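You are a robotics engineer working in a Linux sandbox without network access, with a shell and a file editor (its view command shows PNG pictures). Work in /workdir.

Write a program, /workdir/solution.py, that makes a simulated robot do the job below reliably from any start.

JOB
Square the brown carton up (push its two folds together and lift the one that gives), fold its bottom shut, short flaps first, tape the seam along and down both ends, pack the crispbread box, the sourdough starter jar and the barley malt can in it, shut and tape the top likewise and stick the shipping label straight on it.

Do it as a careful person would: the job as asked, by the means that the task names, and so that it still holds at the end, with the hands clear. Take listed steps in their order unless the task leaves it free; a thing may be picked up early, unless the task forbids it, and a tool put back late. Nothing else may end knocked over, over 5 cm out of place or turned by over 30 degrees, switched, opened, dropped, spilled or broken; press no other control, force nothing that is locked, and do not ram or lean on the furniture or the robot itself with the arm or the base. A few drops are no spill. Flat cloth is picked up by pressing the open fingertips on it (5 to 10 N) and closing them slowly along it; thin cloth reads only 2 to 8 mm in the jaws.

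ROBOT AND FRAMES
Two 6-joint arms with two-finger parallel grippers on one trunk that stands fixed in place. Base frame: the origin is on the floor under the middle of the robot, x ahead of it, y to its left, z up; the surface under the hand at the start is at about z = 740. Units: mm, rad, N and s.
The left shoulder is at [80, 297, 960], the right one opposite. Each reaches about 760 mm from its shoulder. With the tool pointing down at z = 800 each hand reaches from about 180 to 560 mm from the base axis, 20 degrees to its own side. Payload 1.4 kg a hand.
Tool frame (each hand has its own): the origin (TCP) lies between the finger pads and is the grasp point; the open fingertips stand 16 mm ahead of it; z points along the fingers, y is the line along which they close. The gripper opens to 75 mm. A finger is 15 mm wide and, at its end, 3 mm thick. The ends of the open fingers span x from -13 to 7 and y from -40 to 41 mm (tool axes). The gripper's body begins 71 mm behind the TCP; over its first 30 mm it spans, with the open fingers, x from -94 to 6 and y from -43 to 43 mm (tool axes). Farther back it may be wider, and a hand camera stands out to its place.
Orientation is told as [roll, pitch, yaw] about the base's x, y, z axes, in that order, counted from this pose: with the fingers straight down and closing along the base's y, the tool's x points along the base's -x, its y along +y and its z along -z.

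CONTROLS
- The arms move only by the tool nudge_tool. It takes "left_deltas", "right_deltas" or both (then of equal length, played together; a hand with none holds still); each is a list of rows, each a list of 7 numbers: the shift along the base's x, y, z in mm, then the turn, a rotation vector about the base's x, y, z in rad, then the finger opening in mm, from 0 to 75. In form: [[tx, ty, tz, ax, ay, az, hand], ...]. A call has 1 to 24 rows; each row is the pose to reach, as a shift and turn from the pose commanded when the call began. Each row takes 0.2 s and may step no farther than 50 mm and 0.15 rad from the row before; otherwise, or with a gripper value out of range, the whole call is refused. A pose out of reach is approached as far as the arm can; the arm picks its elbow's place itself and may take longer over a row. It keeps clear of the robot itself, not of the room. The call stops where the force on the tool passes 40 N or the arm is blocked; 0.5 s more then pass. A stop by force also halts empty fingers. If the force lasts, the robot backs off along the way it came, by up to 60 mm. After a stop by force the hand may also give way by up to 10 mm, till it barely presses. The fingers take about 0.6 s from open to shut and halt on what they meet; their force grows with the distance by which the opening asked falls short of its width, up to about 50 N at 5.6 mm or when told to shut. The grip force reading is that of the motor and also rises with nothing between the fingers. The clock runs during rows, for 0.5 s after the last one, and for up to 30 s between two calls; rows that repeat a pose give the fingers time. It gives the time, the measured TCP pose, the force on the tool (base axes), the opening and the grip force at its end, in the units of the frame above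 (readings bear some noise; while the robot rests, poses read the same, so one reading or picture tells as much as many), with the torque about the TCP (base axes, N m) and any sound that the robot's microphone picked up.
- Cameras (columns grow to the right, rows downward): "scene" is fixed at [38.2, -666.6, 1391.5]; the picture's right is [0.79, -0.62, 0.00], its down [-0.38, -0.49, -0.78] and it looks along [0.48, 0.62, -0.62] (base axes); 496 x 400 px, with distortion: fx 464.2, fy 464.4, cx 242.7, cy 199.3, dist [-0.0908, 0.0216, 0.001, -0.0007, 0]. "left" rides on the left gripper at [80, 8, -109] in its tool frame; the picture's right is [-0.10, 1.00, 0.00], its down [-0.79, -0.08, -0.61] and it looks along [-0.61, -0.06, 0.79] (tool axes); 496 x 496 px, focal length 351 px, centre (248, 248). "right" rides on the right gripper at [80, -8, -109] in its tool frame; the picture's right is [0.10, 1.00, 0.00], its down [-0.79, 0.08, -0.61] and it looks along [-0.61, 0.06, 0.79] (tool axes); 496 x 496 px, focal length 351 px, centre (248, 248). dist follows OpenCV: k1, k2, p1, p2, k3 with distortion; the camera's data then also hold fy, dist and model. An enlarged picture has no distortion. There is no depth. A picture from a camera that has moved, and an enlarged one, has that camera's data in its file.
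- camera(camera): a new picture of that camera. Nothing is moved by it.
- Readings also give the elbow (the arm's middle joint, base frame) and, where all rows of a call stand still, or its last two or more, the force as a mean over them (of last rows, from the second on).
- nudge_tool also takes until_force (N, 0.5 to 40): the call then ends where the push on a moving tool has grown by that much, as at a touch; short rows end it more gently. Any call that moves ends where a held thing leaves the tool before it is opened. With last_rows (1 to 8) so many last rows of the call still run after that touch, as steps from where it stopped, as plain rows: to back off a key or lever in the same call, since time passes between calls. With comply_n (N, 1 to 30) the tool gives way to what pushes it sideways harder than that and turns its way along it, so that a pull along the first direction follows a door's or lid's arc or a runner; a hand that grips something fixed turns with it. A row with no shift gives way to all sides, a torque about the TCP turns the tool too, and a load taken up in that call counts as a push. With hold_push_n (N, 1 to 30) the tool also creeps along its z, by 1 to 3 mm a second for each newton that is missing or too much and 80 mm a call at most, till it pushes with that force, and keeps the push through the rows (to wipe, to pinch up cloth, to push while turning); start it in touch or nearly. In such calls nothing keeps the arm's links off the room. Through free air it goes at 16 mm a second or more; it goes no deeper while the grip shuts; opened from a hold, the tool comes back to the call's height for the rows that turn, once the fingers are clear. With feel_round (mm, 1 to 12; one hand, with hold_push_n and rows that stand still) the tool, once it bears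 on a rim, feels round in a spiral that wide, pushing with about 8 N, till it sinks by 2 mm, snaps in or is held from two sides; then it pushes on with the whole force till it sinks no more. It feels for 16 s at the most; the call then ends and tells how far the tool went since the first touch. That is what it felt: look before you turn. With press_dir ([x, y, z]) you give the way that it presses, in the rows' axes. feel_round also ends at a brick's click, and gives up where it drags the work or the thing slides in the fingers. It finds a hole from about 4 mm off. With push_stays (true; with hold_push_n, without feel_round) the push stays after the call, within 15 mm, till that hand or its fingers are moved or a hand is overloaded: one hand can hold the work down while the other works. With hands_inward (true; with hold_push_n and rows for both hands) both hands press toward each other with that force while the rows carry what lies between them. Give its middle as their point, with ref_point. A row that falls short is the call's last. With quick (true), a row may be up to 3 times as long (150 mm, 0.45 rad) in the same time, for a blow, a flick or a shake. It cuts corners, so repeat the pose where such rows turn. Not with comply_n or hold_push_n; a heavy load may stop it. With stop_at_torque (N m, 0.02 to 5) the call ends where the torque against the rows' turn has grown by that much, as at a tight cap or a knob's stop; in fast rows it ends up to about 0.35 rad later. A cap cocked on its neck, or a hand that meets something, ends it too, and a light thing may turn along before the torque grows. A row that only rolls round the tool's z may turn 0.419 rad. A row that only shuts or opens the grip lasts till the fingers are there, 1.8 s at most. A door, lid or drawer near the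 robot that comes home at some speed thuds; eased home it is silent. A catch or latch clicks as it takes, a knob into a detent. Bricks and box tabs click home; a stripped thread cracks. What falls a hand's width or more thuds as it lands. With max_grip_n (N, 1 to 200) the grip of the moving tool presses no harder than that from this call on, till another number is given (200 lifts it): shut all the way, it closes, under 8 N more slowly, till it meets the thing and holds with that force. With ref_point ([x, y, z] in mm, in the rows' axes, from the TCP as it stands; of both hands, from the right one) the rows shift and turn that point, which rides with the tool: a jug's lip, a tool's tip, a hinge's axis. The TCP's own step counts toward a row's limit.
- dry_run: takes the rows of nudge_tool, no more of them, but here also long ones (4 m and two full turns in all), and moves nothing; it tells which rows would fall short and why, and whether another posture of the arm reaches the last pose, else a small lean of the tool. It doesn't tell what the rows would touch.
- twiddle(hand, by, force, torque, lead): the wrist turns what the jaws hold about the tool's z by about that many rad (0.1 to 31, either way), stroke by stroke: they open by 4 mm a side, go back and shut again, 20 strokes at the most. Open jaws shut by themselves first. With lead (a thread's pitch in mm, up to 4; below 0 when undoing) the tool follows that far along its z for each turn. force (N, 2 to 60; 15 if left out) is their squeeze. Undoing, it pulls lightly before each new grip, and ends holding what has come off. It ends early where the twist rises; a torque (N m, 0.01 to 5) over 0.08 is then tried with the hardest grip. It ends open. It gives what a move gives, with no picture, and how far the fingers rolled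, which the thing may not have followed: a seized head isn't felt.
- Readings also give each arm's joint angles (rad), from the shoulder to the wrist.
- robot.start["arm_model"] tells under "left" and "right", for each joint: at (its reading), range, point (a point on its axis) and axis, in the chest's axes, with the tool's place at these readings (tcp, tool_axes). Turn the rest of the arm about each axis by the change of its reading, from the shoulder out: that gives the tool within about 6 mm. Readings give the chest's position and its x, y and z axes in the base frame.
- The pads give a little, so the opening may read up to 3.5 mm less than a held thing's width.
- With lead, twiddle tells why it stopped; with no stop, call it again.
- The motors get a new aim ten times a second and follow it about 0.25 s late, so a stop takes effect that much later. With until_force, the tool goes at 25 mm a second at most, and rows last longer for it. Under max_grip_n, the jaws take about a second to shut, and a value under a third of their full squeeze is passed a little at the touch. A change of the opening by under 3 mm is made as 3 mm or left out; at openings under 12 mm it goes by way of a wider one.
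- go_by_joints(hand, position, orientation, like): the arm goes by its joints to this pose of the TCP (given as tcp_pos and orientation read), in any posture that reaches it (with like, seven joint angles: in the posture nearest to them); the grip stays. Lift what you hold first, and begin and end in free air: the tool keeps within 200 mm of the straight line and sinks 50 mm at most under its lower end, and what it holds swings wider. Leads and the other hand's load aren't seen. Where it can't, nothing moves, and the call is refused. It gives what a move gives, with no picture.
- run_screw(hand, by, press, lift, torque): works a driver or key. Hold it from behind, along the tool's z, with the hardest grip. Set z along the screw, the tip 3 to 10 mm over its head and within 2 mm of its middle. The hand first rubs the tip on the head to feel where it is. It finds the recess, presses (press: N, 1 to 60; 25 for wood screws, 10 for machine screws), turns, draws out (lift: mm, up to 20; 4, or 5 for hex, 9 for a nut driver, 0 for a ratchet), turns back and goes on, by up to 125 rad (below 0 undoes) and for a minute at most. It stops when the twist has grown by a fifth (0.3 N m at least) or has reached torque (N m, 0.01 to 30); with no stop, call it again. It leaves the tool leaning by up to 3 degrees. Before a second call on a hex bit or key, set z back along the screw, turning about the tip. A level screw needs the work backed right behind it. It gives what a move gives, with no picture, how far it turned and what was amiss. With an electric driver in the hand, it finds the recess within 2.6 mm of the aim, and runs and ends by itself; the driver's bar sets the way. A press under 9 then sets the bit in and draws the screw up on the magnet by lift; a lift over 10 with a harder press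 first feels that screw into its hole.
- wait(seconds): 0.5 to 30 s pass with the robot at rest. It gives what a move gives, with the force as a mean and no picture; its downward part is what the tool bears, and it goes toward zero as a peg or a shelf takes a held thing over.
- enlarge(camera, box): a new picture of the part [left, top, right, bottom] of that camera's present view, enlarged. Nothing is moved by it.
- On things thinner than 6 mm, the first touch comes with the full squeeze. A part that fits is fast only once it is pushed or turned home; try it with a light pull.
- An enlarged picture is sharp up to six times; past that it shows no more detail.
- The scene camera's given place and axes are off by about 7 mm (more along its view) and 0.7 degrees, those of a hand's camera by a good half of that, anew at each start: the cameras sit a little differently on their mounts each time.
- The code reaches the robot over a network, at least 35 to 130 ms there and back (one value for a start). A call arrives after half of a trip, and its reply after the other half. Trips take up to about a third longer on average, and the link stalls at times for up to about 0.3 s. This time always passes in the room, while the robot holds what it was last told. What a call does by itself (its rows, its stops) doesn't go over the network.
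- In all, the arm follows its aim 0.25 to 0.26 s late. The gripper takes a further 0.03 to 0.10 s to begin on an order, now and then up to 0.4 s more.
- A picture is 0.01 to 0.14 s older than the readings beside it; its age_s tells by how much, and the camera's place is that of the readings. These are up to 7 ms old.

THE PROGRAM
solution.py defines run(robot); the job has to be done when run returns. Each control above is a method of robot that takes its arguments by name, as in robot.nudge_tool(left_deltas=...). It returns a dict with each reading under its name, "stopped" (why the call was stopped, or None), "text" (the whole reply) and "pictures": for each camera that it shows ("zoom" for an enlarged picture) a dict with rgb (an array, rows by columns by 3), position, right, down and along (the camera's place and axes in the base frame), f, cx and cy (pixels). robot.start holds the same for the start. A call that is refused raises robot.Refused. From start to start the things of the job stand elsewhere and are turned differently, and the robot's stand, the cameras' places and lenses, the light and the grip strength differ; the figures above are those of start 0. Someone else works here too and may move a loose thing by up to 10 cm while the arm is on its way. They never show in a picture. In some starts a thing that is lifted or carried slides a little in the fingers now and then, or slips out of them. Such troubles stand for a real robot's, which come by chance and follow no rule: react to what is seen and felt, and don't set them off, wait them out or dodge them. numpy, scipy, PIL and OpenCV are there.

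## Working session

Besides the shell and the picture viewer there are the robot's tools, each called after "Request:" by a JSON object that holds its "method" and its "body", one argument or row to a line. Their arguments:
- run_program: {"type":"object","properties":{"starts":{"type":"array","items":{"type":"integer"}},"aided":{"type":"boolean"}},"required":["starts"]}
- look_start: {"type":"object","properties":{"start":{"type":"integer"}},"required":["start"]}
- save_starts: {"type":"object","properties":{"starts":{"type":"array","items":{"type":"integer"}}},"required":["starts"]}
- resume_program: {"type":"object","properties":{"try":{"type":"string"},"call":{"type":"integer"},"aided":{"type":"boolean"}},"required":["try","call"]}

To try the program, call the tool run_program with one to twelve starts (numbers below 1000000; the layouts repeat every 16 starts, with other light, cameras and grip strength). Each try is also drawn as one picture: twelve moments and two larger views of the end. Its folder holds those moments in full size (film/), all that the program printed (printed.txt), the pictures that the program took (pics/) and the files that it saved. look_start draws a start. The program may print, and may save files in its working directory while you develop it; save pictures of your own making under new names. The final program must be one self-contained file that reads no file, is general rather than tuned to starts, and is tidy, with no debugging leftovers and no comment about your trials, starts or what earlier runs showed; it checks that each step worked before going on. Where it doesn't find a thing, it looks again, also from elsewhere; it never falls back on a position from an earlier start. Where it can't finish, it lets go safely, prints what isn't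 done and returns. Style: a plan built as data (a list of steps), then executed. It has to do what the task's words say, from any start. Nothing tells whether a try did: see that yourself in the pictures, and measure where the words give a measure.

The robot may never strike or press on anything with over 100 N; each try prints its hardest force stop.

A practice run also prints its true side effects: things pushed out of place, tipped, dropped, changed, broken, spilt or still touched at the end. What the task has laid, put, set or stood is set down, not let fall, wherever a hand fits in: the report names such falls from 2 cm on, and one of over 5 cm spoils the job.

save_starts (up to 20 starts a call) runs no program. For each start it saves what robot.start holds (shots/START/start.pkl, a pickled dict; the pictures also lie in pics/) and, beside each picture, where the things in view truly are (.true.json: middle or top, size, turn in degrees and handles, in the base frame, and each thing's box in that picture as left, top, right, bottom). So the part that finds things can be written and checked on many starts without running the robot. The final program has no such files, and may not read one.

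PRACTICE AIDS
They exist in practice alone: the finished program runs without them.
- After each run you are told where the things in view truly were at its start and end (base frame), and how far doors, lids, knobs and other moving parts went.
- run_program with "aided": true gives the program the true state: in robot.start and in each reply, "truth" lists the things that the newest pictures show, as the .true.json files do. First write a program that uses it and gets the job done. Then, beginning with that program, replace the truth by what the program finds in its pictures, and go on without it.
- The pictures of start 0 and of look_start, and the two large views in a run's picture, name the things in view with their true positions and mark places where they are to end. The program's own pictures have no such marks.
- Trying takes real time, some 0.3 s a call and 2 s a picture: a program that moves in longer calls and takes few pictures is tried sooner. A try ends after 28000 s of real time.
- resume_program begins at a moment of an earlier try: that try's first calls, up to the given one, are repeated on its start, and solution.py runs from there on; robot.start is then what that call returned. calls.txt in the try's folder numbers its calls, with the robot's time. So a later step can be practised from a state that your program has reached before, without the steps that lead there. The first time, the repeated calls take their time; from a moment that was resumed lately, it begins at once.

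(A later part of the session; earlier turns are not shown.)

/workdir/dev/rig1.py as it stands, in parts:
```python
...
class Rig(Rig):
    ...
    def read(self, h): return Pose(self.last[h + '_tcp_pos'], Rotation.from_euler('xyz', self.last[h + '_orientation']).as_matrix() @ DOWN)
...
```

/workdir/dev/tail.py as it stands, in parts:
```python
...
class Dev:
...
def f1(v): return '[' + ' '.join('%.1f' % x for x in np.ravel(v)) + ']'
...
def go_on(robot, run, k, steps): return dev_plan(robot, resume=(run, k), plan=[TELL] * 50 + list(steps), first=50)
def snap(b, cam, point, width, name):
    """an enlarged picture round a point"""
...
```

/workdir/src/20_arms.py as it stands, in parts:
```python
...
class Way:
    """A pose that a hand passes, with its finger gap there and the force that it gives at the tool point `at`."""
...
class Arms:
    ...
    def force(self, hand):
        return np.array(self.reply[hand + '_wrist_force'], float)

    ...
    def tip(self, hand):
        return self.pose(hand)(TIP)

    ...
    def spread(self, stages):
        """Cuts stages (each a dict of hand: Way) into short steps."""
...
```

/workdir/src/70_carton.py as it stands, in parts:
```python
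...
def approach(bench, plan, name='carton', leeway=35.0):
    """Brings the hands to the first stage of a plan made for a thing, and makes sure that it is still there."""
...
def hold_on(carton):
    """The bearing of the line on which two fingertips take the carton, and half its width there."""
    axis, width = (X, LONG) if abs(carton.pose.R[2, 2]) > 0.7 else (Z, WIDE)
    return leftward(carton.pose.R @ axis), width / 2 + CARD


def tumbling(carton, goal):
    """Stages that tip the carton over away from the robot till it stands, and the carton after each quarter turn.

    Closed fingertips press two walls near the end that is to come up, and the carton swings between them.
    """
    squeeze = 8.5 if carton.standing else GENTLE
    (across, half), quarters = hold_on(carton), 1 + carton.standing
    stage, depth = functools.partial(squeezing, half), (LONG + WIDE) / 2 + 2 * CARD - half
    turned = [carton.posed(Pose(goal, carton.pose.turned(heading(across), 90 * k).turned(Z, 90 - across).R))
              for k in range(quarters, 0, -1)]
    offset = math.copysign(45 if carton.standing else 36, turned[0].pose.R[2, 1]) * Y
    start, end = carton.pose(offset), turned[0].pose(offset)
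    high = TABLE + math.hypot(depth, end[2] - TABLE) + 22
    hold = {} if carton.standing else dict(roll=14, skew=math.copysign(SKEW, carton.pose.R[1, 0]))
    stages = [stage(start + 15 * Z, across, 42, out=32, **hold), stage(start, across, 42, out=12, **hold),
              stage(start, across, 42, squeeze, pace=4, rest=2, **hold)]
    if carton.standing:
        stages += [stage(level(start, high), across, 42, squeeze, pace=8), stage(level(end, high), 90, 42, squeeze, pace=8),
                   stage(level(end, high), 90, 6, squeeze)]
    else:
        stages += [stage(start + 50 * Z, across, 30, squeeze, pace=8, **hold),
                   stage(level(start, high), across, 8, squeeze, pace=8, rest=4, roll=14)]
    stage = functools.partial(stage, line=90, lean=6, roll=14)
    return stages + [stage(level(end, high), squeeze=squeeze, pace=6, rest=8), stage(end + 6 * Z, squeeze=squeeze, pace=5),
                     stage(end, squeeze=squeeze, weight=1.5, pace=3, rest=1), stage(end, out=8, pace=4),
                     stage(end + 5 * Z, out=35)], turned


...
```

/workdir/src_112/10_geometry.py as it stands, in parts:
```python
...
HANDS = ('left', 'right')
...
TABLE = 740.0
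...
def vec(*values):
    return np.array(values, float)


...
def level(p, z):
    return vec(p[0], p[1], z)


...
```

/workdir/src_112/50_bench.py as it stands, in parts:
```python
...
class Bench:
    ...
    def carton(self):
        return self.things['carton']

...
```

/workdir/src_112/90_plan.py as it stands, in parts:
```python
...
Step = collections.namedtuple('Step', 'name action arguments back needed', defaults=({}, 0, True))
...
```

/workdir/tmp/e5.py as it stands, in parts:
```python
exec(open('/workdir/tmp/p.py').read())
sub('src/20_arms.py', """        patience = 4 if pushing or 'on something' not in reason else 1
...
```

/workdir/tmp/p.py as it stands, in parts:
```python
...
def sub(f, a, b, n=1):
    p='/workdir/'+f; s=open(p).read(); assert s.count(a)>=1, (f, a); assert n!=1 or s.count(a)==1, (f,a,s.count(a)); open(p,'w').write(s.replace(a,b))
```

Request:
{"method": "resume_program", "body": {
  "try": "112_start113",
  "call": 82,
  "aided": true
}}

```text
start 113: the program ran to its end; ended at 180 s after 23 calls; force stops 0; side effects: none; picture: runs/117_start113/film.png
truly, at the start (base frame, mm): brown carton middle [461.0, 143.0, 742.0], turned -115.0 degrees; crispbread box middle [357.0, 365.0, 773.0], turned -40.0 degrees; brown carton inside top [420.0, 162.0, 818.0], turned -115.0 degrees; sourdough starter jar middle [366.0, -210.0, 776.0], turned 36.0 degrees; barley malt can middle [324.0, -418.0, 775.0], turned -119.0 degrees; shipping label middle [572.0, 384.0, 815.0], turned -74.0 degrees; brown carton right bottom flap middle [306.0, 11.0, 744.0], turned to -0.0 degrees (shut 90.0, open 0.0); brown carton back bottom flap middle [317.0, 44.0, 751.0], turned to 0.0 degrees (shut 90.0, open 0.0);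 brown carton left bottom flap middle [398.0, 211.0, 748.0], turned to 0.0 degrees (shut 90.0, open 0.0); brown carton right wall middle [383.0, -25.0, 744.0], turned to 2.0 degrees (shut 90.0, open 0.0); brown carton back wall middle [398.0, 7.0, 751.0], turned to 178.0 degrees (shut 90.0, open 0.0); brown carton front bottom flap middle [380.0, 180.0, 742.0], turned to 0.0 degrees (shut 90.0, open 0.0); brown carton left wall middle [475.0, 175.0, 748.0], turned to 2.0 degrees (shut 90.0, open 0.0); brown carton back top flap middle [479.0, -30.0, 751.0], turned to 0.0 degrees (shut 90.0, open 0.0); label feeder middle [597.0, 391.0, 777.0], turned -74.0 degrees; brown carton left top flap middle [552.0, 140.0, 748.0], turned to 0.0 degrees (shut 90.0, open 0.0)
truly, at the end (base frame, mm): brown carton middle [398.0, 153.0, 742.0], turned -84.0 degrees; crispbread box middle [357.0, 365.0, 773.0], turned -40.0 degrees; sourdough starter jar middle [423.0, -421.0, 776.0], turned 35.0 degrees; barley malt can middle [324.0, -418.0, 775.0], turned -119.0 degrees; shipping label middle [572.0, 384.0, 815.0], turned -74.0 degrees; brown carton back wall middle [403.0, 107.0, 888.0], turned to 107.8 degrees (shut 90.0, open 0.0); brown carton back bottom flap middle [315.0, 98.0, 888.0], turned to 0.0 degrees (shut 90.0, open 0.0); brown carton left wall middle [389.0, 241.0, 816.0], turned to 72.2 degrees (shut 90.0, open 0.0); brown carton back top flap middle [492.0, 117.0, 888.0], turned to 0.1 degrees (shut 90.0, open 0.0); brown carton right wall middle [413.0, 19.0, 815.0], turned to 72.2 degrees (shut 90.0, open 0.0); brown carton right bottom flap middle [328.0, 10.0, 814.0], turned to -0.0 degrees (shut 90.0, open 0.0); brown carton left top flap middle [473.0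, 250.0, 815.0], turned to 1.2 degrees (shut 90.0, open 0.0); brown carton left bottom flap middle [304.0, 232.0, 816.0], turned to 0.0 degrees (shut 90.0, open 0.0); brown carton right top flap middle [497.0, 28.0, 814.0], turned to -0.0 degrees (shut 90.0, open 0.0); brown carton front bottom flap middle [310.0, 143.0, 742.0], turned to 1.0 degrees (shut 90.0, open 0.0); label feeder middle [597.0, 391.0, 777.0], turned -74.0 degrees
truly, parts that move: brown carton right bottom flap turns from 90 (shut) to 0 (open) degrees: -0 at the start, -0 to -0 on the way, -0 at the end; brown carton back bottom flap turns from 90 (shut) to 0 (open) degrees: 0 at the start, 0 to 0 on the way, 0 at the end; brown carton left bottom flap turns from 90 (shut) to 0 (open) degrees: 0 at the start, 0 to 0 on the way, 0 at the end; brown carton right wall turns from 90 (shut) to 0 (open) degrees: 2 at the start, 2 to 84.6 on the way, 72.2 at the end; brown carton back wall turns from 90 (shut) to 0 (open) degrees: 178 at the start, 95.4 to 178 on the way, 107.8 at the end; brown carton front bottom flap turns from 90 (shut) to 0 (open) degrees: 0 at the start, 0 to 1 on the way, 1 at the end; brown carton left wall turns from 90 (shut) to 0 (open) degrees: 2 at the start, 2 to 84.6 on the way, 72.2 at the end; brown carton back top flap turns from 90 (shut) to 0 (open) degrees: 0 at the start, 0 to 0.1 on the way, 0.1 at the end
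```

```bash
cd /workdir; grep -v ' tip=' runs/117_*/log.txt | cut -c1-190; rm -f tmp/a.png; python3 - <<'E'
import cv2, glob, numpy as np
f = sorted(glob.glob('/workdir/runs/117_*/snap*_s.png')); g = sorted(glob.glob('/workdir/runs/117_*/snap*_l.png'))
ims = [cv2.resize(cv2.imread(x), (496, 400)) for x in f + g]
W = np.vstack([np.hstack(ims[i:i+3]) for i in range(0, 12, 3)]); cv2.imwrite('/workdir/tmp/a.png', W)
E
```

```text
== step 50 after call 82 clock 160.3 real 0 probe
[87] see carton [424.0 98.8 818.2] yaw -94.1 fold 85 flaps [[0, 0, 0, 0], [0, 0, 0, 0]] | err [-0.6 -1.3 -0.4] 0.5deg fold 85  m=0.97 moved 0
29 [3, 8, 15, 29]
0 l [-6.7 0.3 -7.1] drag [1.0 1.0 1.0 -1.0 1.0 1.0] r [10.6 4.7 -2.9] drag [1.0 1.0 -1.0 -1.0 1.0 1.0]
1 l [-6.8 0.1 -6.7] drag [1.0 1.0 1.0 -1.0 1.0 1.0] r [10.4 4.8 -3.1] drag [1.0 1.0 -1.0 -1.0 1.0 1.0]
2 l [-7.0 0.0 -6.3] drag [1.0 1.0 1.0 -1.0 1.0 1.0] r [10.2 4.9 -3.3] drag [1.0 1.0 -1.0 -1.0 1.0 1.0]
3 l [-6.7 -5.7 4.8] drag [1.0 -0.5 1.0 -1.0 1.0 1.0] r [5.8 9.5 -2.2] drag [1.0 1.0 -1.0 0.4 1.0 1.0]
4 l [-9.3 -11.6 9.9] drag [1.0 -1.0 1.0 -1.0 1.0 1.0] r [3.7 15.7 1.8] drag [1.0 1.0 -1.0 1.0 1.0 1.0]
5 l [-13.4 -17.5 11.6] drag [1.0 -1.0 1.0 -1.0 1.0 1.0] r [3.5 23.3 8.5] drag [1.0 1.0 -1.0 1.0 1.0 1.0]
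6 l [-13.4 -17.5 11.6] drag [1.0 -1.0 1.0 -1.0 1.0 1.0] r [3.5 23.3 8.5] drag [1.0 1.0 -1.0 1.0 1.0 1.0]
7 l [-13.4 -17.5 11.6] drag [1.0 -1.0 1.0 -1.0 1.0 1.0] r [3.5 23.3 8.5] drag [1.0 1.0 -1.0 1.0 1.0 1.0]
8 l [-7.9 -16.7 16.3] drag [1.0 -1.0 -1.0 1.0 1.0 0.4] r [7.4 24.1 31.3] drag [-1.0 -1.0 -1.0 1.0 -1.0 1.0]
9 l [-7.8 -16.5 16.4] drag [1.0 -1.0 -1.0 1.0 1.0 -0.1] r [7.3 23.4 31.6] drag [-1.0 -1.0 -1.0 1.0 -1.0 1.0]
10 l [-7.7 -16.4 16.5] drag [1.0 -1.0 -1.0 1.0 1.0 -0.4] r [7.1 22.8 31.9] drag [-1.0 -1.0 -1.0 1.0 -1.0 1.0]
11 l [-7.6 -16.3 16.7] drag [1.0 -1.0 -1.0 1.0 1.0 -0.6] r [6.9 22.2 32.1] drag [-1.0 -1.0 -1.0 1.0 -1.0 1.0]
12 l [-7.6 -16.3 16.9] drag [1.0 -1.0 -1.0 1.0 1.0 -0.8] r [6.7 21.6 32.2] drag [-1.0 -1.0 -1.0 1.0 -1.0 1.0]
13 l [-7.6 -16.3 17.2] drag [1.0 -1.0 -1.0 1.0 1.0 -0.8] r [6.5 21.0 32.4] drag [-1.0 -1.0 -1.0 1.0 -1.0 1.0]
14 l [-7.6 -16.4 17.5] drag [1.0 -1.0 -1.0 1.0 1.0 -0.7] r [6.3 20.4 32.5] drag [-1.0 -1.0 -1.0 1.0 -1.0 1.0]
15 l [-10.7 -16.9 3.9] drag [1.0 1.0 -1.0 1.0 1.0 -0.4] r [5.9 19.6 29.7] drag [-1.0 -0.7 -1.0 1.0 -1.0 1.0]
16 l [-10.4 -17.1 4.2] drag [1.0 1.0 -1.0 1.0 1.0 -0.0] r [4.3 18.2 12.3] drag [-1.0 1.0 -1.0 1.0 -1.0 1.0]
17 l [-10.1 -17.5 4.5] drag [1.0 1.0 -1.0 1.0 1.0 0.5] r [4.4 17.8 12.1] drag [-1.0 1.0 -1.0 1.0 -1.0 1.0]
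18 l [-9.8 -17.8 4.8] drag [1.0 1.0 -1.0 1.0 1.0 1.0] r [4.5 17.4 12.1] drag [-1.0 1.0 -1.0 1.0 -1.0 1.0]
19 l [-9.5 -17.9 4.8] drag [1.0 1.0 -1.0 1.0 1.0 1.0] r [4.6 16.9 12.1] drag [-1.0 1.0 -1.0 1.0 -1.0 1.0]
20 l [-9.2 -17.9 4.7] drag [1.0 1.0 -1.0 1.0 1.0 1.0] r [4.7 16.5 12.0] drag [-1.0 1.0 -1.0 1.0 -1.0 1.0]
21 l [-8.9 -17.9 4.7] drag [1.0 1.0 -1.0 1.0 1.0 1.0] r [4.8 16.2 12.0] drag [-1.0 1.0 -1.0 1.0 -1.0 1.0]
22 l [-8.6 -18.0 4.6] drag [1.0 1.0 -1.0 1.0 1.0 1.0] r [4.9 15.8 11.9] drag [-1.0 1.0 -1.0 1.0 -1.0 1.0]
23 l [-8.3 -18.0 4.5] drag [1.0 1.0 -1.0 1.0 1.0 1.0] r [5.0 15.4 11.8] drag [-1.0 1.0 -1.0 1.0 -1.0 1.0]
24 l [-8.0 -18.0 4.4] drag [1.0 1.0 -1.0 1.0 1.0 1.0] r [5.1 15.1 11.7] drag [-1.0 1.0 -1.0 1.0 -1.0 1.0]
25 l [-8.0 -18.0 4.4] drag [1.0 1.0 -1.0 1.0 1.0 1.0] r [5.1 15.1 11.7] drag [-1.0 1.0 -1.0 1.0 -1.0 1.0]
26 l [-8.0 -18.0 4.4] drag [1.0 1.0 -1.0 1.0 1.0 1.0] r [5.1 15.1 11.7] drag [-1.0 1.0 -1.0 1.0 -1.0 1.0]
27 l [-8.0 -18.0 4.4] drag [1.0 1.0 -1.0 1.0 1.0 1.0] r [5.1 15.1 11.7] drag [-1.0 1.0 -1.0 1.0 -1.0 1.0]
28 l [-8.0 -18.0 4.4] drag [1.0 1.0 -1.0 1.0 1.0 1.0] r [5.1 15.1 11.7] drag [-1.0 1.0 -1.0 1.0 -1.0 1.0]
[88] l [400.1 213.8 817.6] Fy 7.5 r [385.6 -14.9 826.3] Fy -8.9 | on [-112.5 -36.4 -1.1] [116.7 -34.9 7.6] fold 84 ex[  -7 -100    0] ey[100  -7   0]
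[90]  true [428.6 99.1 818.7] ex[  -7 -100    0] ey[100  -7   0] yaw -94.0 fold 84 
[91] l [404.2 216.4 864.6] Fy 4.7 r [386.4 -14.2 877.5] Fy -3.6 | on [-113.8 -36.3 8.8] [117.9 -35.9 8.0] fold 84 ex[  -8 -100    6] ey[ 96  -9 -25]
[93]  true [427.2 100.3 853.8] ex[  -8 -100    5] ey[ 96  -9 -25] yaw -94.6 fold 84 
[94] l [404.6 215.6 894.0] Fy 5.1 r [385.8 -13.7 898.5] Fy -6.5 | on [-113.6 -36.8 9.6] [116.5 -37.0 6.2] fold 84 ex[  -7 -100    3] ey[ 88  -8 -46]
[96]  true [422.5 99.6 871.0] ex[  -6 -100    3] ey[ 89  -7 -46] yaw -93.7 fold 84 
[97] l [399.1 203.4 920.6] Fy -0.7 r [389.0 -0.4 931.8] Fy -2.9 | on [-60.6 0.2 89.9] [136.3 -34.0 47.4] fold 71 ex[ 11 -96  27] ey[99 12  3]
[99]  true [400.5 129.8 814.8] ex[ 11 -99   0] ey[99 11  0] yaw -83.7 fold 72 
[100] l [401.7 202.4 938.4] Fy -2.0 r [390.1 5.3 949.7] Fy -2.0 | on [-72.0 9.2 123.6] [122.6 -24.0 134.8] fold 72 ex[ 11 -99   0] ey[99 11  0]
[102]  true [400.5 129.8 814.8] ex[ 11 -99   0] ey[99 11  0] yaw -83.7 fold 72 
[103] l [397.7 200.3 947.0] Fy -1.0 r [386.3 2.9 953.5] Fy -2.0 | on [-70.4 5.0 132.1] [124.5 -28.1 138.7] fold 72 ex[ 11 -99   0] ey[99 11  0]
[105]  true [400.5 129.8 814.8] ex[ 11 -99   0] ey[99 11  0] yaw -83.7 fold 72 
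== step 51 after call 105 clock 179.4 real 40 END
```

View /workdir/tmp/a.png

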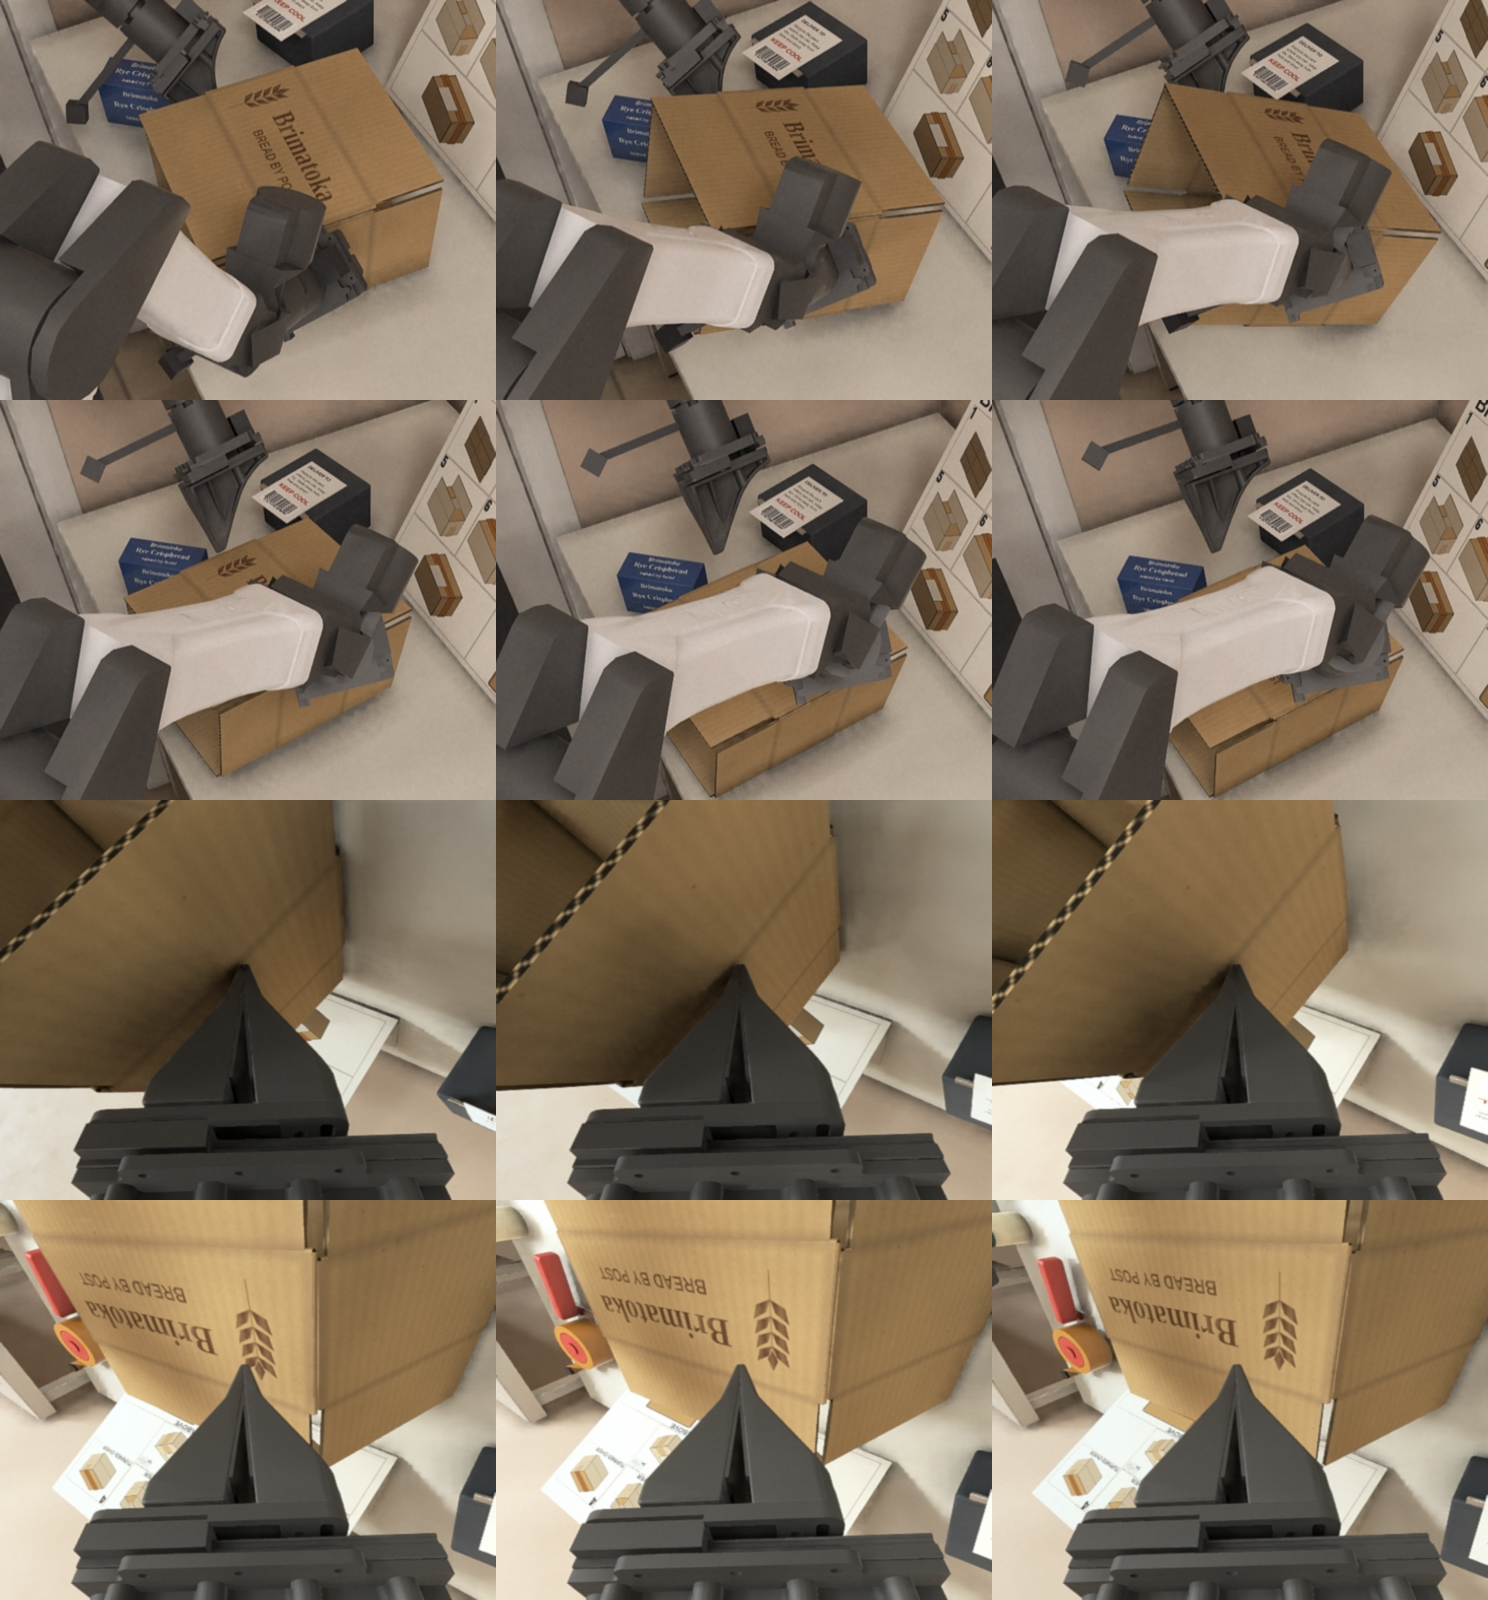

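```bash
cd /workdir; cat > dev/exp.py <<'E'
TRIES = 1
GENTLE = 8.0
def probe(bench):
    goal = level(vec(max(455.0, bench.edge + (110 if hold_on(bench.carton)[1] > 100 else 135)), 0), TABLE)
    stages = approach(bench, lambda carton: tumbling(carton, goal)[0])
    Dev.trace = True; a = bench.arms
    steps = a.spread(stages[1:])
    k = [len(a.spread(stages[1:k])) for k in (2, 3, 4, 5)]; print(k)
    cuts = [0, k[1], k[2], k[2] + 4, k[2] + 7, k[3], len(steps)]
    for i, j in zip(cuts, cuts[1:]):
        a.run(*[{h: Way(w.pose, w.gap, w.force, w.at, pace=100) for h, w in s.items()} for s in steps[i:j]])
def run(robot):
    go_on(robot, '112_start113', 4, [Step('probe', probe)])
E
dev/build
```

```text
2774 lines
```

Request:
{"method": "resume_program", "body": {
  "try": "112_start113",
  "call": 82,
  "aided": true
}}

```text
start 113: the program ran to its end; ended at 188 s after 13 calls; force stops 0; side effects: none; picture: runs/118_start113/film.png
truly, at the start (base frame, mm): brown carton middle [461.0, 143.0, 742.0], turned -115.0 degrees; crispbread box middle [357.0, 365.0, 773.0], turned -40.0 degrees; brown carton inside top [420.0, 162.0, 818.0], turned -115.0 degrees; sourdough starter jar middle [366.0, -210.0, 776.0], turned 36.0 degrees; barley malt can middle [324.0, -418.0, 775.0], turned -119.0 degrees; shipping label middle [572.0, 384.0, 815.0], turned -74.0 degrees; brown carton right bottom flap middle [306.0, 11.0, 744.0], turned to -0.0 degrees (shut 90.0, open 0.0); brown carton back bottom flap middle [317.0, 44.0, 751.0], turned to 0.0 degrees (shut 90.0, open 0.0); brown carton left bottom flap middle [398.0, 211.0, 748.0], turned to 0.0 degrees (shut 90.0, open 0.0); brown carton right wall middle [383.0, -25.0, 744.0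], turned to 2.0 degrees (shut 90.0, open 0.0); brown carton back wall middle [398.0, 7.0, 751.0], turned to 178.0 degrees (shut 90.0, open 0.0); brown carton front bottom flap middle [380.0, 180.0, 742.0], turned to 0.0 degrees (shut 90.0, open 0.0); brown carton left wall middle [475.0, 175.0, 748.0], turned to 2.0 degrees (shut 90.0, open 0.0); brown carton back top flap middle [479.0, -30.0, 751.0], turned to 0.0 degrees (shut 90.0, open 0.0); label feeder middle [597.0, 391.0, 777.0], turned -74.0 degrees; brown carton left top flap middle [552.0, 140.0, 748.0], turned to 0.0 degrees (shut 90.0, open 0.0)
truly, at the end (base frame, mm): brown carton middle [506.0, 70.0, 742.0], turned -86.0 degrees; crispbread box middle [357.0, 365.0, 773.0], turned -40.0 degrees; sourdough starter jar middle [423.0, -421.0, 776.0], turned 35.0 degrees; barley malt can middle [324.0, -418.0, 775.0], turned -119.0 degrees; shipping label middle [572.0, 384.0, 815.0], turned -74.0 degrees; brown carton left bottom flap middle [416.0, 147.0, 814.0], turned to -0.5 degrees (shut 90.0, open 0.0); brown carton left wall middle [501.0, 152.0, 814.0], turned to 67.5 degrees (shut 90.0, open 0.0); brown carton right bottom flap middle [431.0, -75.0, 812.0], turned to 1.3 degrees (shut 90.0, open 0.0); brown carton right wall middle [516.0, -71.0, 812.0], turned to 67.5 degrees (shut 90.0, open 0.0); brown carton back bottom flap middle [421.0, 6.0, 884.0], turned to -0.1 degrees (shut 90.0, open 0.0); brown carton back wall middle [510.0, 12.0, 884.0], turned to 112.5 degrees (shut 90.0, open 0.0); brown carton left top flap middle [585.0, 158.0, 814.0], turned to 0.7 degrees (shut 90.0, open 0.0); brown carton back top flap middle [599.0, 18.0, 884.0], turned to 0.0 degrees (shut 90.0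, open 0.0); brown carton right top flap middle [600.0, -65.0, 812.0], turned to -0.0 degrees (shut 90.0, open 0.0); brown carton front bottom flap middle [418.0, 64.0, 742.0], turned to 0.4 degrees (shut 90.0, open 0.0); brown carton front top flap middle [595.0, 75.0, 743.0], turned to 1.2 degrees (shut 90.0, open 0.0)
truly, parts that move: brown carton right bottom flap turns from 90 (shut) to 0 (open) degrees: -0 at the start, -0 to 2.4 on the way, 1.3 at the end; brown carton back bottom flap turns from 90 (shut) to 0 (open) degrees: 0 at the start, -0.1 to 0 on the way, -0.1 at the end; brown carton left bottom flap turns from 90 (shut) to 0 (open) degrees: 0 at the start, -0.5 to 0 on the way, -0.5 at the end; brown carton right wall turns from 90 (shut) to 0 (open) degrees: 2 at the start, 2 to 86.1 on the way, 67.5 at the end; brown carton back wall turns from 90 (shut) to 0 (open) degrees: 178 at the start, 93.9 to 178 on the way, 112.5 at the end; brown carton front bottom flap turns from 90 (shut) to 0 (open) degrees: 0 at the start, 0 to 0.5 on the way, 0.4 at the end; brown carton left wall turns from 90 (shut) to 0 (open) degrees: 2 at the start, 2 to 86.1 on the way, 67.5 at the end; brown carton back top flap turns from 90 (shut) to 0 (open) degrees: 0 at the start, 0 to 0 on the way, 0 at the end
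```

```bash
cd /workdir; grep -v ' tip=' runs/118_*/log.txt | cut -c1-190
```

```text
== step 50 after call 82 clock 160.3 real 0 probe
[87] see carton [424.0 98.8 818.2] yaw -94.1 fold 85 flaps [[0, 0, 0, 0], [0, 0, 0, 0]] | err [-0.6 -1.3 -0.4] 0.5deg fold 85  m=0.96 moved 0
[3, 8, 15, 29]
[88] l [397.5 214.7 817.4] Fy 6.6 r [381.5 -14.7 827.5] Fy -7.9 | on [-112.4 -37.2 -1.2] [117.5 -34.9 8.8] fold 84 ex[  -8 -100    0] ey[100  -8   0]
[89] l [399.8 216.4 816.4] Fy 10.1 r [385.6 -13.0 827.7] Fy -11.9 | on [-112.9 -37.6 -2.1] [116.9 -35.7 9.3] fold 86 ex[  -7 -100    0] ey[100  -7   0]
[90] l [398.5 196.9 874.4] Fy 1.7 r [386.3 14.2 899.3] Fy 0.1 | on [-59.4 -37.1 48.2] [117.9 -36.5 -4.2] fold 38 ex[ -6 -91  41] ey[100  -7   0]
[91] l [394.9 191.7 904.6] Fy 0.5 r [388.5 13.5 922.2] Fy -3.8 | on [-55.7 -43.3 53.5] [112.1 -39.5 -9.2] fold 43 ex[ -1 -90  44] ey[ 99  -7 -13]
[92] l [397.0 191.9 929.5] Fy 0.5 r [388.7 13.1 940.1] Fy -3.0 | on [-55.6 -48.8 56.4] [111.1 -47.2 -9.5] fold 45 ex[  5 -91  41] ey[ 96  -7 -28]
[93] l [395.8 190.7 953.4] Fy 1.4 r [386.1 11.0 955.8] Fy -2.7 | on [-55.8 -51.6 56.1] [111.6 -50.5 -9.8] fold 46 ex[ 12 -93  34] ey[ 87  -6 -49]
[94] l [456.6 90.4 952.3] Fy 2.4 r [455.5 -88.2 951.6] Fy -1.9 | on [-58.5 -53.4 55.5] [107.6 -59.4 -9.9] fold 48 ex[ 20 -93  30] ey[ 87   3 -50]
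[95] l [461.4 147.1 910.6] Fy -0.3 r [461.0 -146.9 910.9] Fy 0.7 | on [-109.4 -39.1 97.7] [183.8 -59.9 97.9] fold 68 ex[   7 -100    0] ey[100   7   0]
== step 51 after call 95 clock 188.3 real 52 END
```

```bash
cd /workdir; cat > dev/exp.py <<'E'
TRIES = 1
GENTLE = 8.0
def probe(bench):
    goal = level(vec(max(455.0, bench.edge + (110 if hold_on(bench.carton)[1] > 100 else 135)), 0), TABLE)
    stages = approach(bench, lambda carton: tumbling(carton, goal)[0])
    Dev.trace = True; a = bench.arms
    steps = a.spread(stages[1:])
    k = [len(a.spread(stages[1:k])) for k in (2, 3, 4, 5)]; print(k)
    cuts = [0, 8, 9, 10, 11, 12, 13, 14, 15, 16, 17, 18, 19]
    for i, j in zip(cuts, cuts[1:]):
        a.run(*[{h: Way(w.pose, w.gap, w.force, w.at, pace=100) for h, w in s.items()} for s in steps[i:j]])
        print('    F', *[f1(a.force(h)) for h in HANDS], 'T', *[a.reply[h + '_torque'] for h in HANDS])
        snap(bench, 'left', a.tip('left'), 90, 'l'); snap(bench, 'right', a.tip('right'), 90, 'r')
def run(robot):
    go_on(robot, '112_start113', 4, [Step('probe', probe)])
E
dev/build
```

```text
2776 lines
```

Request:
{"method": "resume_program", "body": {
  "try": "112_start113",
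  "call": 82,
  "aided": true
}}

```text
start 113: the program ran to its end; ended at 186 s after 66 calls; force stops 0; side effects: pk carton right is still touched; pk carton back is still touched; pk carton left bottom is still touched; pk carton right bottom is still touched; picture: runs/119_start113/film.png
truly, at the start (base frame, mm): brown carton middle [461.0, 143.0, 742.0], turned -115.0 degrees; crispbread box middle [357.0, 365.0, 773.0], turned -40.0 degrees; brown carton inside top [420.0, 162.0, 818.0], turned -115.0 degrees; sourdough starter jar middle [366.0, -210.0, 776.0], turned 36.0 degrees; barley malt can middle [324.0, -418.0, 775.0], turned -119.0 degrees; shipping label middle [572.0, 384.0, 815.0], turned -74.0 degrees; brown carton right bottom flap middle [306.0, 11.0, 744.0], turned to -0.0 degrees (shut 90.0, open 0.0); brown carton back bottom flap middle [317.0, 44.0, 751.0], turned to 0.0 degrees (shut 90.0, open 0.0); brown carton left bottom flap middle [398.0, 211.0, 748.0], turned to 0.0 degrees (shut 90.0, open 0.0); brown carton right wall middle [383.0, -25.0, 744.0], turned to 2.0 degrees (shut 90.0, open 0.0); brown carton back wall middle [398.0, 7.0, 751.0], turned to 178.0 degrees (shut 90.0, open 0.0); brown carton front bottom flap middle [380.0, 180.0, 742.0], turned to 0.0 degrees (shut 90.0, open 0.0); brown carton left wall middle [475.0, 175.0, 748.0], turned to 2.0 degrees (shut 90.0, open 0.0); brown carton back top flap middle [479.0, -30.0, 751.0], turned to 0.0 degrees (shut 90.0, open 0.0); label feeder middle [597.0, 391.0, 777.0], turned -74.0 degrees; brown carton left top flap middle [552.0, 140.0, 748.0], turned to 0.0 degrees (shut 90.0, open 0.0)
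truly, at the end (base frame, mm): brown carton middle [419.0, 140.0, 804.0], turned -90.0 degrees; crispbread box middle [357.0, 365.0, 773.0], turned -40.0 degrees; brown carton inside top [386.0, 176.0, 878.0], turned -90.0 degrees; sourdough starter jar middle [423.0, -421.0, 776.0], turned 35.0 degrees; barley malt can middle [324.0, -418.0, 775.0], turned -119.0 degrees; shipping label middle [572.0, 384.0, 815.0], turned -74.0 degrees; brown carton right bottom flap middle [342.0, 20.0, 934.0], turned to 0.9 degrees (shut 90.0, open 0.0); brown carton right wall middle [426.0, 13.0, 923.0], turned to 43.6 degrees (shut 90.0, open 0.0); brown carton left bottom flap middle [343.0, 221.0, 840.0], turned to 0.0 degrees (shut 90.0, open 0.0); brown carton back bottom flap middle [347.0, 94.0, 958.0], turned to 0.0 degrees (shut 90.0, open 0.0); brown carton left wall middle [427.0, 215.0, 829.0], turned to 43.6 degrees (shut 90.0, open 0.0); brown carton back wall middle [434.0, 88.0, 947.0], turned to 136.4 degrees (shut 90.0, open 0.0); brown carton front bottom flap middle [331.0, 146.0, 816.0], turned to 0.1 degrees (shut 90.0, open 0.0); brown carton right top flap middle [510.0, 8.0, 912.0], turned to -0.0 degrees (shut 90.0, open 0.0); brown carton left top flap middle [511.0, 209.0, 817.0], turned to 1.2 degrees (shut 90.0, open 0.0); brown carton back top flap middle [522.0, 83.0, 936.0], turned to 0.0 degrees (shut 90.0, open 0.0)
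truly, parts that move: brown carton right bottom flap turns from 90 (shut) to 0 (open) degrees: -0 at the start, -0 to 0.9 on the way, 0.9 at the end; brown carton back bottom flap turns from 90 (shut) to 0 (open) degrees: 0 at the start, 0 to 0 on the way, 0 at the end; brown carton left bottom flap turns from 90 (shut) to 0 (open) degrees: 0 at the start, 0 to 0 on the way, 0 at the end; brown carton right wall turns from 90 (shut) to 0 (open) degrees: 2 at the start, 2 to 87.9 on the way, 43.6 at the end; brown carton back wall turns from 90 (shut) to 0 (open) degrees: 178 at the start, 92.1 to 178 on the way, 136.4 at the end; brown carton front bottom flap turns from 90 (shut) to 0 (open) degrees: 0 at the start, 0 to 0.1 on the way, 0.1 at the end; brown carton left wall turns from 90 (shut) to 0 (open) degrees: 2 at the start, 2 to 87.9 on the way, 43.6 at the end; brown carton back top flap turns from 90 (shut) to 0 (open) degrees: 0 at the start, 0 to 0 on the way, 0 at the end
```

```bash
cd /workdir; grep -v ' tip=' runs/119_*/log.txt | cut -c1-190; rm -f tmp/a.png; python3 - <<'E'
import cv2, glob, numpy as np
f = sorted(glob.glob('/workdir/runs/119_*/snap*_l.png')); g = sorted(glob.glob('/workdir/runs/119_*/snap*_r.png'))
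ims = [cv2.resize(cv2.imread(x), (330, 330)) for x in f[0:12:3] + g[0:12:3]]
W = np.vstack([np.hstack(ims[i:i+4]) for i in range(0, 8, 4)]); cv2.imwrite('/workdir/tmp/a.png', W)
E
```

```text
== step 50 after call 82 clock 160.3 real 0 probe
[87] see carton [424.0 98.8 818.2] yaw -94.1 fold 84 flaps [[0, 0, 0, 0], [0, 0, 0, 0]] | err [-0.5 -1.2 -0.4] 0.5deg fold 85  m=0.97 moved 0
[3, 8, 15, 29]
[88] l [397.9 214.9 817.4] Fy 6.6 r [382.2 -14.5 827.8] Fy -8.0 | on [-112.0 -38.8 -1.2] [117.9 -36.0 9.2] fold 84 ex[  -8 -100    0] ey[100  -8   0]
[89] l [399.3 216.6 815.7] Fy 9.9 r [385.7 -12.8 828.3] Fy -12.6 | on [-113.2 -37.8 -2.7] [116.6 -37.6 9.9] fold 87 ex[  -6 -100    0] ey[100  -6   0]
    F [4.4 9.9 1.0] [-3.7 -12.6 3.2] T [0.06, 0.04, -0.08] [-0.01, -0.07, 0.08]
[94] l [406.4 216.4 825.2] Fy 8.7 r [388.0 -13.5 833.8] Fy -7.1 | on [-113.2 -38.0 6.2] [117.6 -35.7 10.2] fold 88 ex[  -9 -100    2] ey[100  -9   0]
    F [0.7 8.7 -3.4] [-1.4 -7.1 -3.2] T [0.13, -0.13, 0.0] [-0.11, -0.17, -0.06]
[99] l [405.5 214.7 832.8] Fy 8.5 r [386.4 -13.3 840.5] Fy -8.4 | on [-112.1 -36.9 14.2] [116.7 -37.8 8.1] fold 83 ex[  -8 -100    6] ey[100  -8   0]
    F [0.2 8.5 1.1] [-2.2 -8.4 -3.3] T [0.03, -0.11, -0.03] [-0.16, -0.14, -0.05]
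[104] l [406.6 209.2 845.7] Fy 5.2 r [387.8 -1.9 859.9] Fy -6.6 | on [-93.1 -36.8 31.3] [117.1 -38.8 0.6] fold 52 ex[ -8 -97  21] ey[100  -8   0]
    F [0.5 5.2 -2.3] [-1.3 -6.6 -2.2] T [0.14, -0.13, 0.03] [-0.01, -0.11, -0.02]
[109] l [405.7 205.2 853.2] Fy 2.8 r [387.9 4.2 873.9] Fy -4.8 | on [-83.4 -38.3 36.8] [115.7 -39.9 -2.1] fold 46 ex[ -8 -95  29] ey[100  -8   0]
    F [0.5 2.8 -1.4] [-1.1 -4.8 -2.7] T [0.16, -0.15, -0.01] [-0.01, -0.15, -0.02]
[114] l [403.2 200.7 861.5] Fy 2.1 r [386.2 9.4 882.9] Fy -1.7 | on [-72.8 -37.1 41.4] [115.1 -40.7 -3.7] fold 42 ex[ -7 -94  34] ey[100  -7   0]
    F [1.2 2.1 -1.5] [-1.7 -1.7 -3.8] T [0.1, -0.13, 0.03] [0.06, -0.19, 0.0]
[119] l [398.8 198.1 866.9] Fy 2.1 r [385.4 12.6 891.0] Fy -1.5 | on [-66.2 -36.9 43.4] [114.8 -39.2 -5.2] fold 40 ex[ -6 -92  38] ey[100  -6   0]
    F [0.5 2.1 -2.3] [0.0 -1.5 -3.2] T [0.1, -0.12, 0.0] [-0.01, -0.17, -0.02]
[124] l [395.9 196.9 873.8] Fy 2.4 r [384.5 13.9 897.1] Fy -0.3 | on [-62.0 -36.7 47.2] [115.3 -37.1 -5.1] fold 40 ex[ -5 -91  40] ey[100  -6   0]
    F [0.7 2.4 -3.3] [-1.2 -0.3 -4.5] T [0.11, -0.13, 0.01] [-0.07, -0.11, -0.03]
[129] l [394.2 195.1 880.2] Fy 0.5 r [385.5 14.2 903.4] Fy -0.1 | on [-56.8 -37.0 50.1] [117.4 -38.5 -4.7] fold 40 ex[ -4 -91  42] ey[100  -4   0]
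    F [-4.1 0.5 0.7] [-1.8 -0.1 -3.9] T [0.05, -0.11, -0.04] [-0.01, -0.13, -0.02]
[134] l [393.4 194.4 888.3] Fy 0.8 r [388.2 14.5 912.5] Fy -3.5 | on [-55.1 -37.6 53.7] [116.4 -39.7 -5.9] fold 42 ex[ -1 -89  45] ey[100  -2  -2]
    F [-4.4 0.8 -0.9] [-5.2 -3.5 -1.0] T [-0.02, -0.15, -0.04] [-0.08, -0.11, -0.01]
[139] l [393.2 193.2 896.9] Fy 1.2 r [387.8 13.7 916.2] Fy -2.6 | on [-55.7 -41.1 53.3] [114.1 -39.1 -8.3] fold 43 ex[ -1 -90  44] ey[100  -5  -8]
    F [-4.6 1.2 -1.5] [-4.5 -2.6 -1.0] T [-0.03, -0.14, -0.07] [-0.09, -0.13, 0.01]
[144] l [393.4 192.4 905.1] Fy 0.4 r [388.5 13.3 922.0] Fy -2.2 | on [-56.7 -43.7 53.6] [111.6 -40.1 -9.9] fold 44 ex[  0 -90  44] ey[ 99  -6 -13]
    F [-4.2 0.4 -0.5] [-5.4 -2.2 -0.7] T [-0.03, -0.12, -0.06] [-0.08, -0.11, -0.03]
== step 51 after call 148 clock 185.7 real 90 END
```

View /workdir/tmp/a.png

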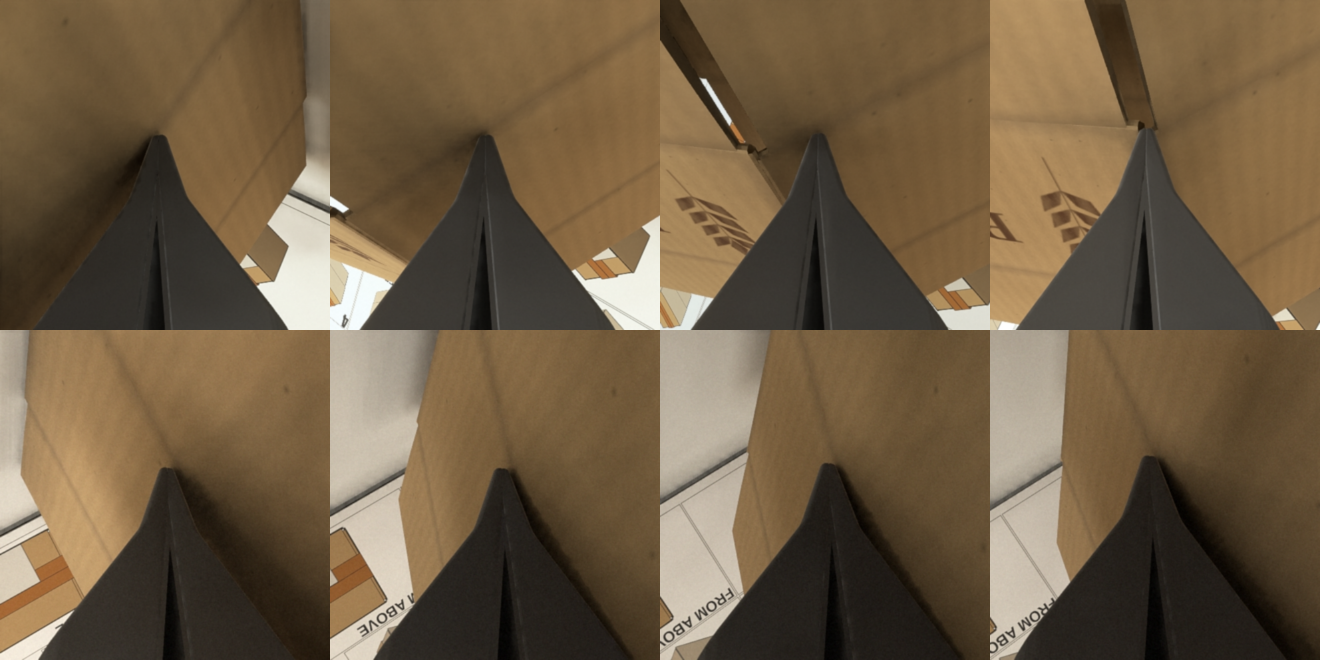

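```bash
cd /workdir; python3 - <<'E'
exec(open('/workdir/tmp/p.py').read())
sub('src/70_carton.py', "45 if carton.standing else 36", "45 if carton.standing else 27")
E
cat > dev/exp.py <<'E'
TRIES = 1
GENTLE = 8.0
def probe(bench):
    goal = level(vec(max(455.0, bench.edge + (110 if hold_on(bench.carton)[1] > 100 else 135)), 0), TABLE)
    stages = approach(bench, lambda carton: tumbling(carton, goal)[0])
    Dev.trace = True; a = bench.arms
    steps = a.spread(stages[1:])
    k = [len(a.spread(stages[1:k])) for k in (2, 3, 4, 5, 6, 7, 8)]; print(k)
    cuts = [0, k[1], k[2], k[2] + 4, k[2] + 7, k[3], k[4], k[5], k[6], len(steps)]
    for i, j in zip(cuts, cuts[1:]):
        a.run(*[{h: Way(w.pose, w.gap, w.force, w.at, pace=100) for h, w in s.items()} for s in steps[i:j]])
def run(robot):
    go_on(robot, '112_start113', 4, [Step('probe', probe)])
E
dev/build
```

```text
2774 lines
```

Request:
{"method": "resume_program", "body": {
  "try": "112_start113",
  "call": 82,
  "aided": true
}}

```text
start 113: the program ran to its end; ended at 190 s after 16 calls; force stops 0; side effects: none; picture: runs/120_start113/film.png
truly, at the start (base frame, mm): brown carton middle [461.0, 143.0, 742.0], turned -115.0 degrees; crispbread box middle [357.0, 365.0, 773.0], turned -40.0 degrees; brown carton inside top [420.0, 162.0, 818.0], turned -115.0 degrees; sourdough starter jar middle [366.0, -210.0, 776.0], turned 36.0 degrees; barley malt can middle [324.0, -418.0, 775.0], turned -119.0 degrees; shipping label middle [572.0, 384.0, 815.0], turned -74.0 degrees; brown carton right bottom flap middle [306.0, 11.0, 744.0], turned to -0.0 degrees (shut 90.0, open 0.0); brown carton back bottom flap middle [317.0, 44.0, 751.0], turned to 0.0 degrees (shut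 90.0, open 0.0); brown carton left bottom flap middle [398.0, 211.0, 748.0], turned to 0.0 degrees (shut 90.0, open 0.0); brown carton right wall middle [383.0, -25.0, 744.0], turned to 2.0 degrees (shut 90.0, open 0.0); brown carton back wall middle [398.0, 7.0, 751.0], turned to 178.0 degrees (shut 90.0, open 0.0); brown carton front bottom flap middle [380.0, 180.0, 742.0], turned to 0.0 degrees (shut 90.0, open 0.0); brown carton left wall middle [475.0, 175.0, 748.0], turned to 2.0 degrees (shut 90.0, open 0.0); brown carton back top flap middle [479.0, -30.0, 751.0], turned to 0.0 degrees (shut 90.0, open 0.0); label feeder middle [597.0, 391.0, 777.0], turned -74.0 degrees; brown carton left top flap middle [552.0, 140.0, 748.0], turned to 0.0 degrees (shut 90.0, open 0.0)
truly, at the end (base frame, mm): brown carton middle [375.0, -3.0, 866.0], turned -91.0 degrees; crispbread box middle [357.0, 365.0, 773.0], turned -40.0 degrees; brown carton inside top [452.0, -5.0, 911.0], turned -91.0 degrees; sourdough starter jar middle [423.0, -421.0, 776.0], turned 35.0 degrees; barley malt can middle [324.0, -418.0, 775.0], turned -119.0 degrees; shipping label middle [572.0, 384.0, 815.0], turned -74.0 degrees; brown carton left bottom flap middle [454.0, 114.0, 951.0], turned to 0.0 degrees (shut 90.0, open 0.0); brown carton right bottom flap middle [450.0, -110.0, 951.0], turned to -0.0 degrees (shut 90.0, open 0.0); brown carton left wall middle [454.0, 114.0, 866.0], turned to 95.0 degrees (shut 90.0, open 0.0); brown carton right wall middle [450.0, -110.0, 866.0], turned to 95.0 degrees (shut 90.0, open 0.0); brown carton right top flap middle [450.0, -110.0, 782.0], turned to -0.0 degrees (shut 90.0, open 0.0); brown carton left top flap middle [454.0, 113.0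, 782.0], turned to 1.2 degrees (shut 90.0, open 0.0); brown carton back wall middle [529.0, 7.0, 866.0], turned to 85.0 degrees (shut 90.0, open 0.0); brown carton back bottom flap middle [529.0, 7.0, 955.0], turned to 0.0 degrees (shut 90.0, open 0.0); brown carton front bottom flap middle [376.0, -3.0, 955.0], turned to 0.1 degrees (shut 90.0, open 0.0); brown carton back top flap middle [529.0, 7.0, 778.0], turned to 0.4 degrees (shut 90.0, open 0.0)
truly, parts that move: brown carton right bottom flap turns from 90 (shut) to 0 (open) degrees: -0 at the start, -0 to -0 on the way, -0 at the end; brown carton back bottom flap turns from 90 (shut) to 0 (open) degrees: 0 at the start, 0 to 0 on the way, 0 at the end; brown carton left bottom flap turns from 90 (shut) to 0 (open) degrees: 0 at the start, 0 to 0 on the way, 0 at the end; brown carton right wall turns from 90 (shut) to 0 (open) degrees: 2 at the start, 2 to 102.7 on the way, 95 at the end; brown carton back wall turns from 90 (shut) to 0 (open) degrees: 178 at the start, 77.3 to 178 on the way, 85 at the end; brown carton front bottom flap turns from 90 (shut) to 0 (open) degrees: 0 at the start, 0 to 0.1 on the way, 0.1 at the end; brown carton left wall turns from 90 (shut) to 0 (open) degrees: 2 at the start, 2 to 102.7 on the way, 95 at the end; brown carton back top flap turns from 90 (shut) to 0 (open) degrees: 0 at the start, 0 to 0.5 on the way, 0.4 at the end
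```

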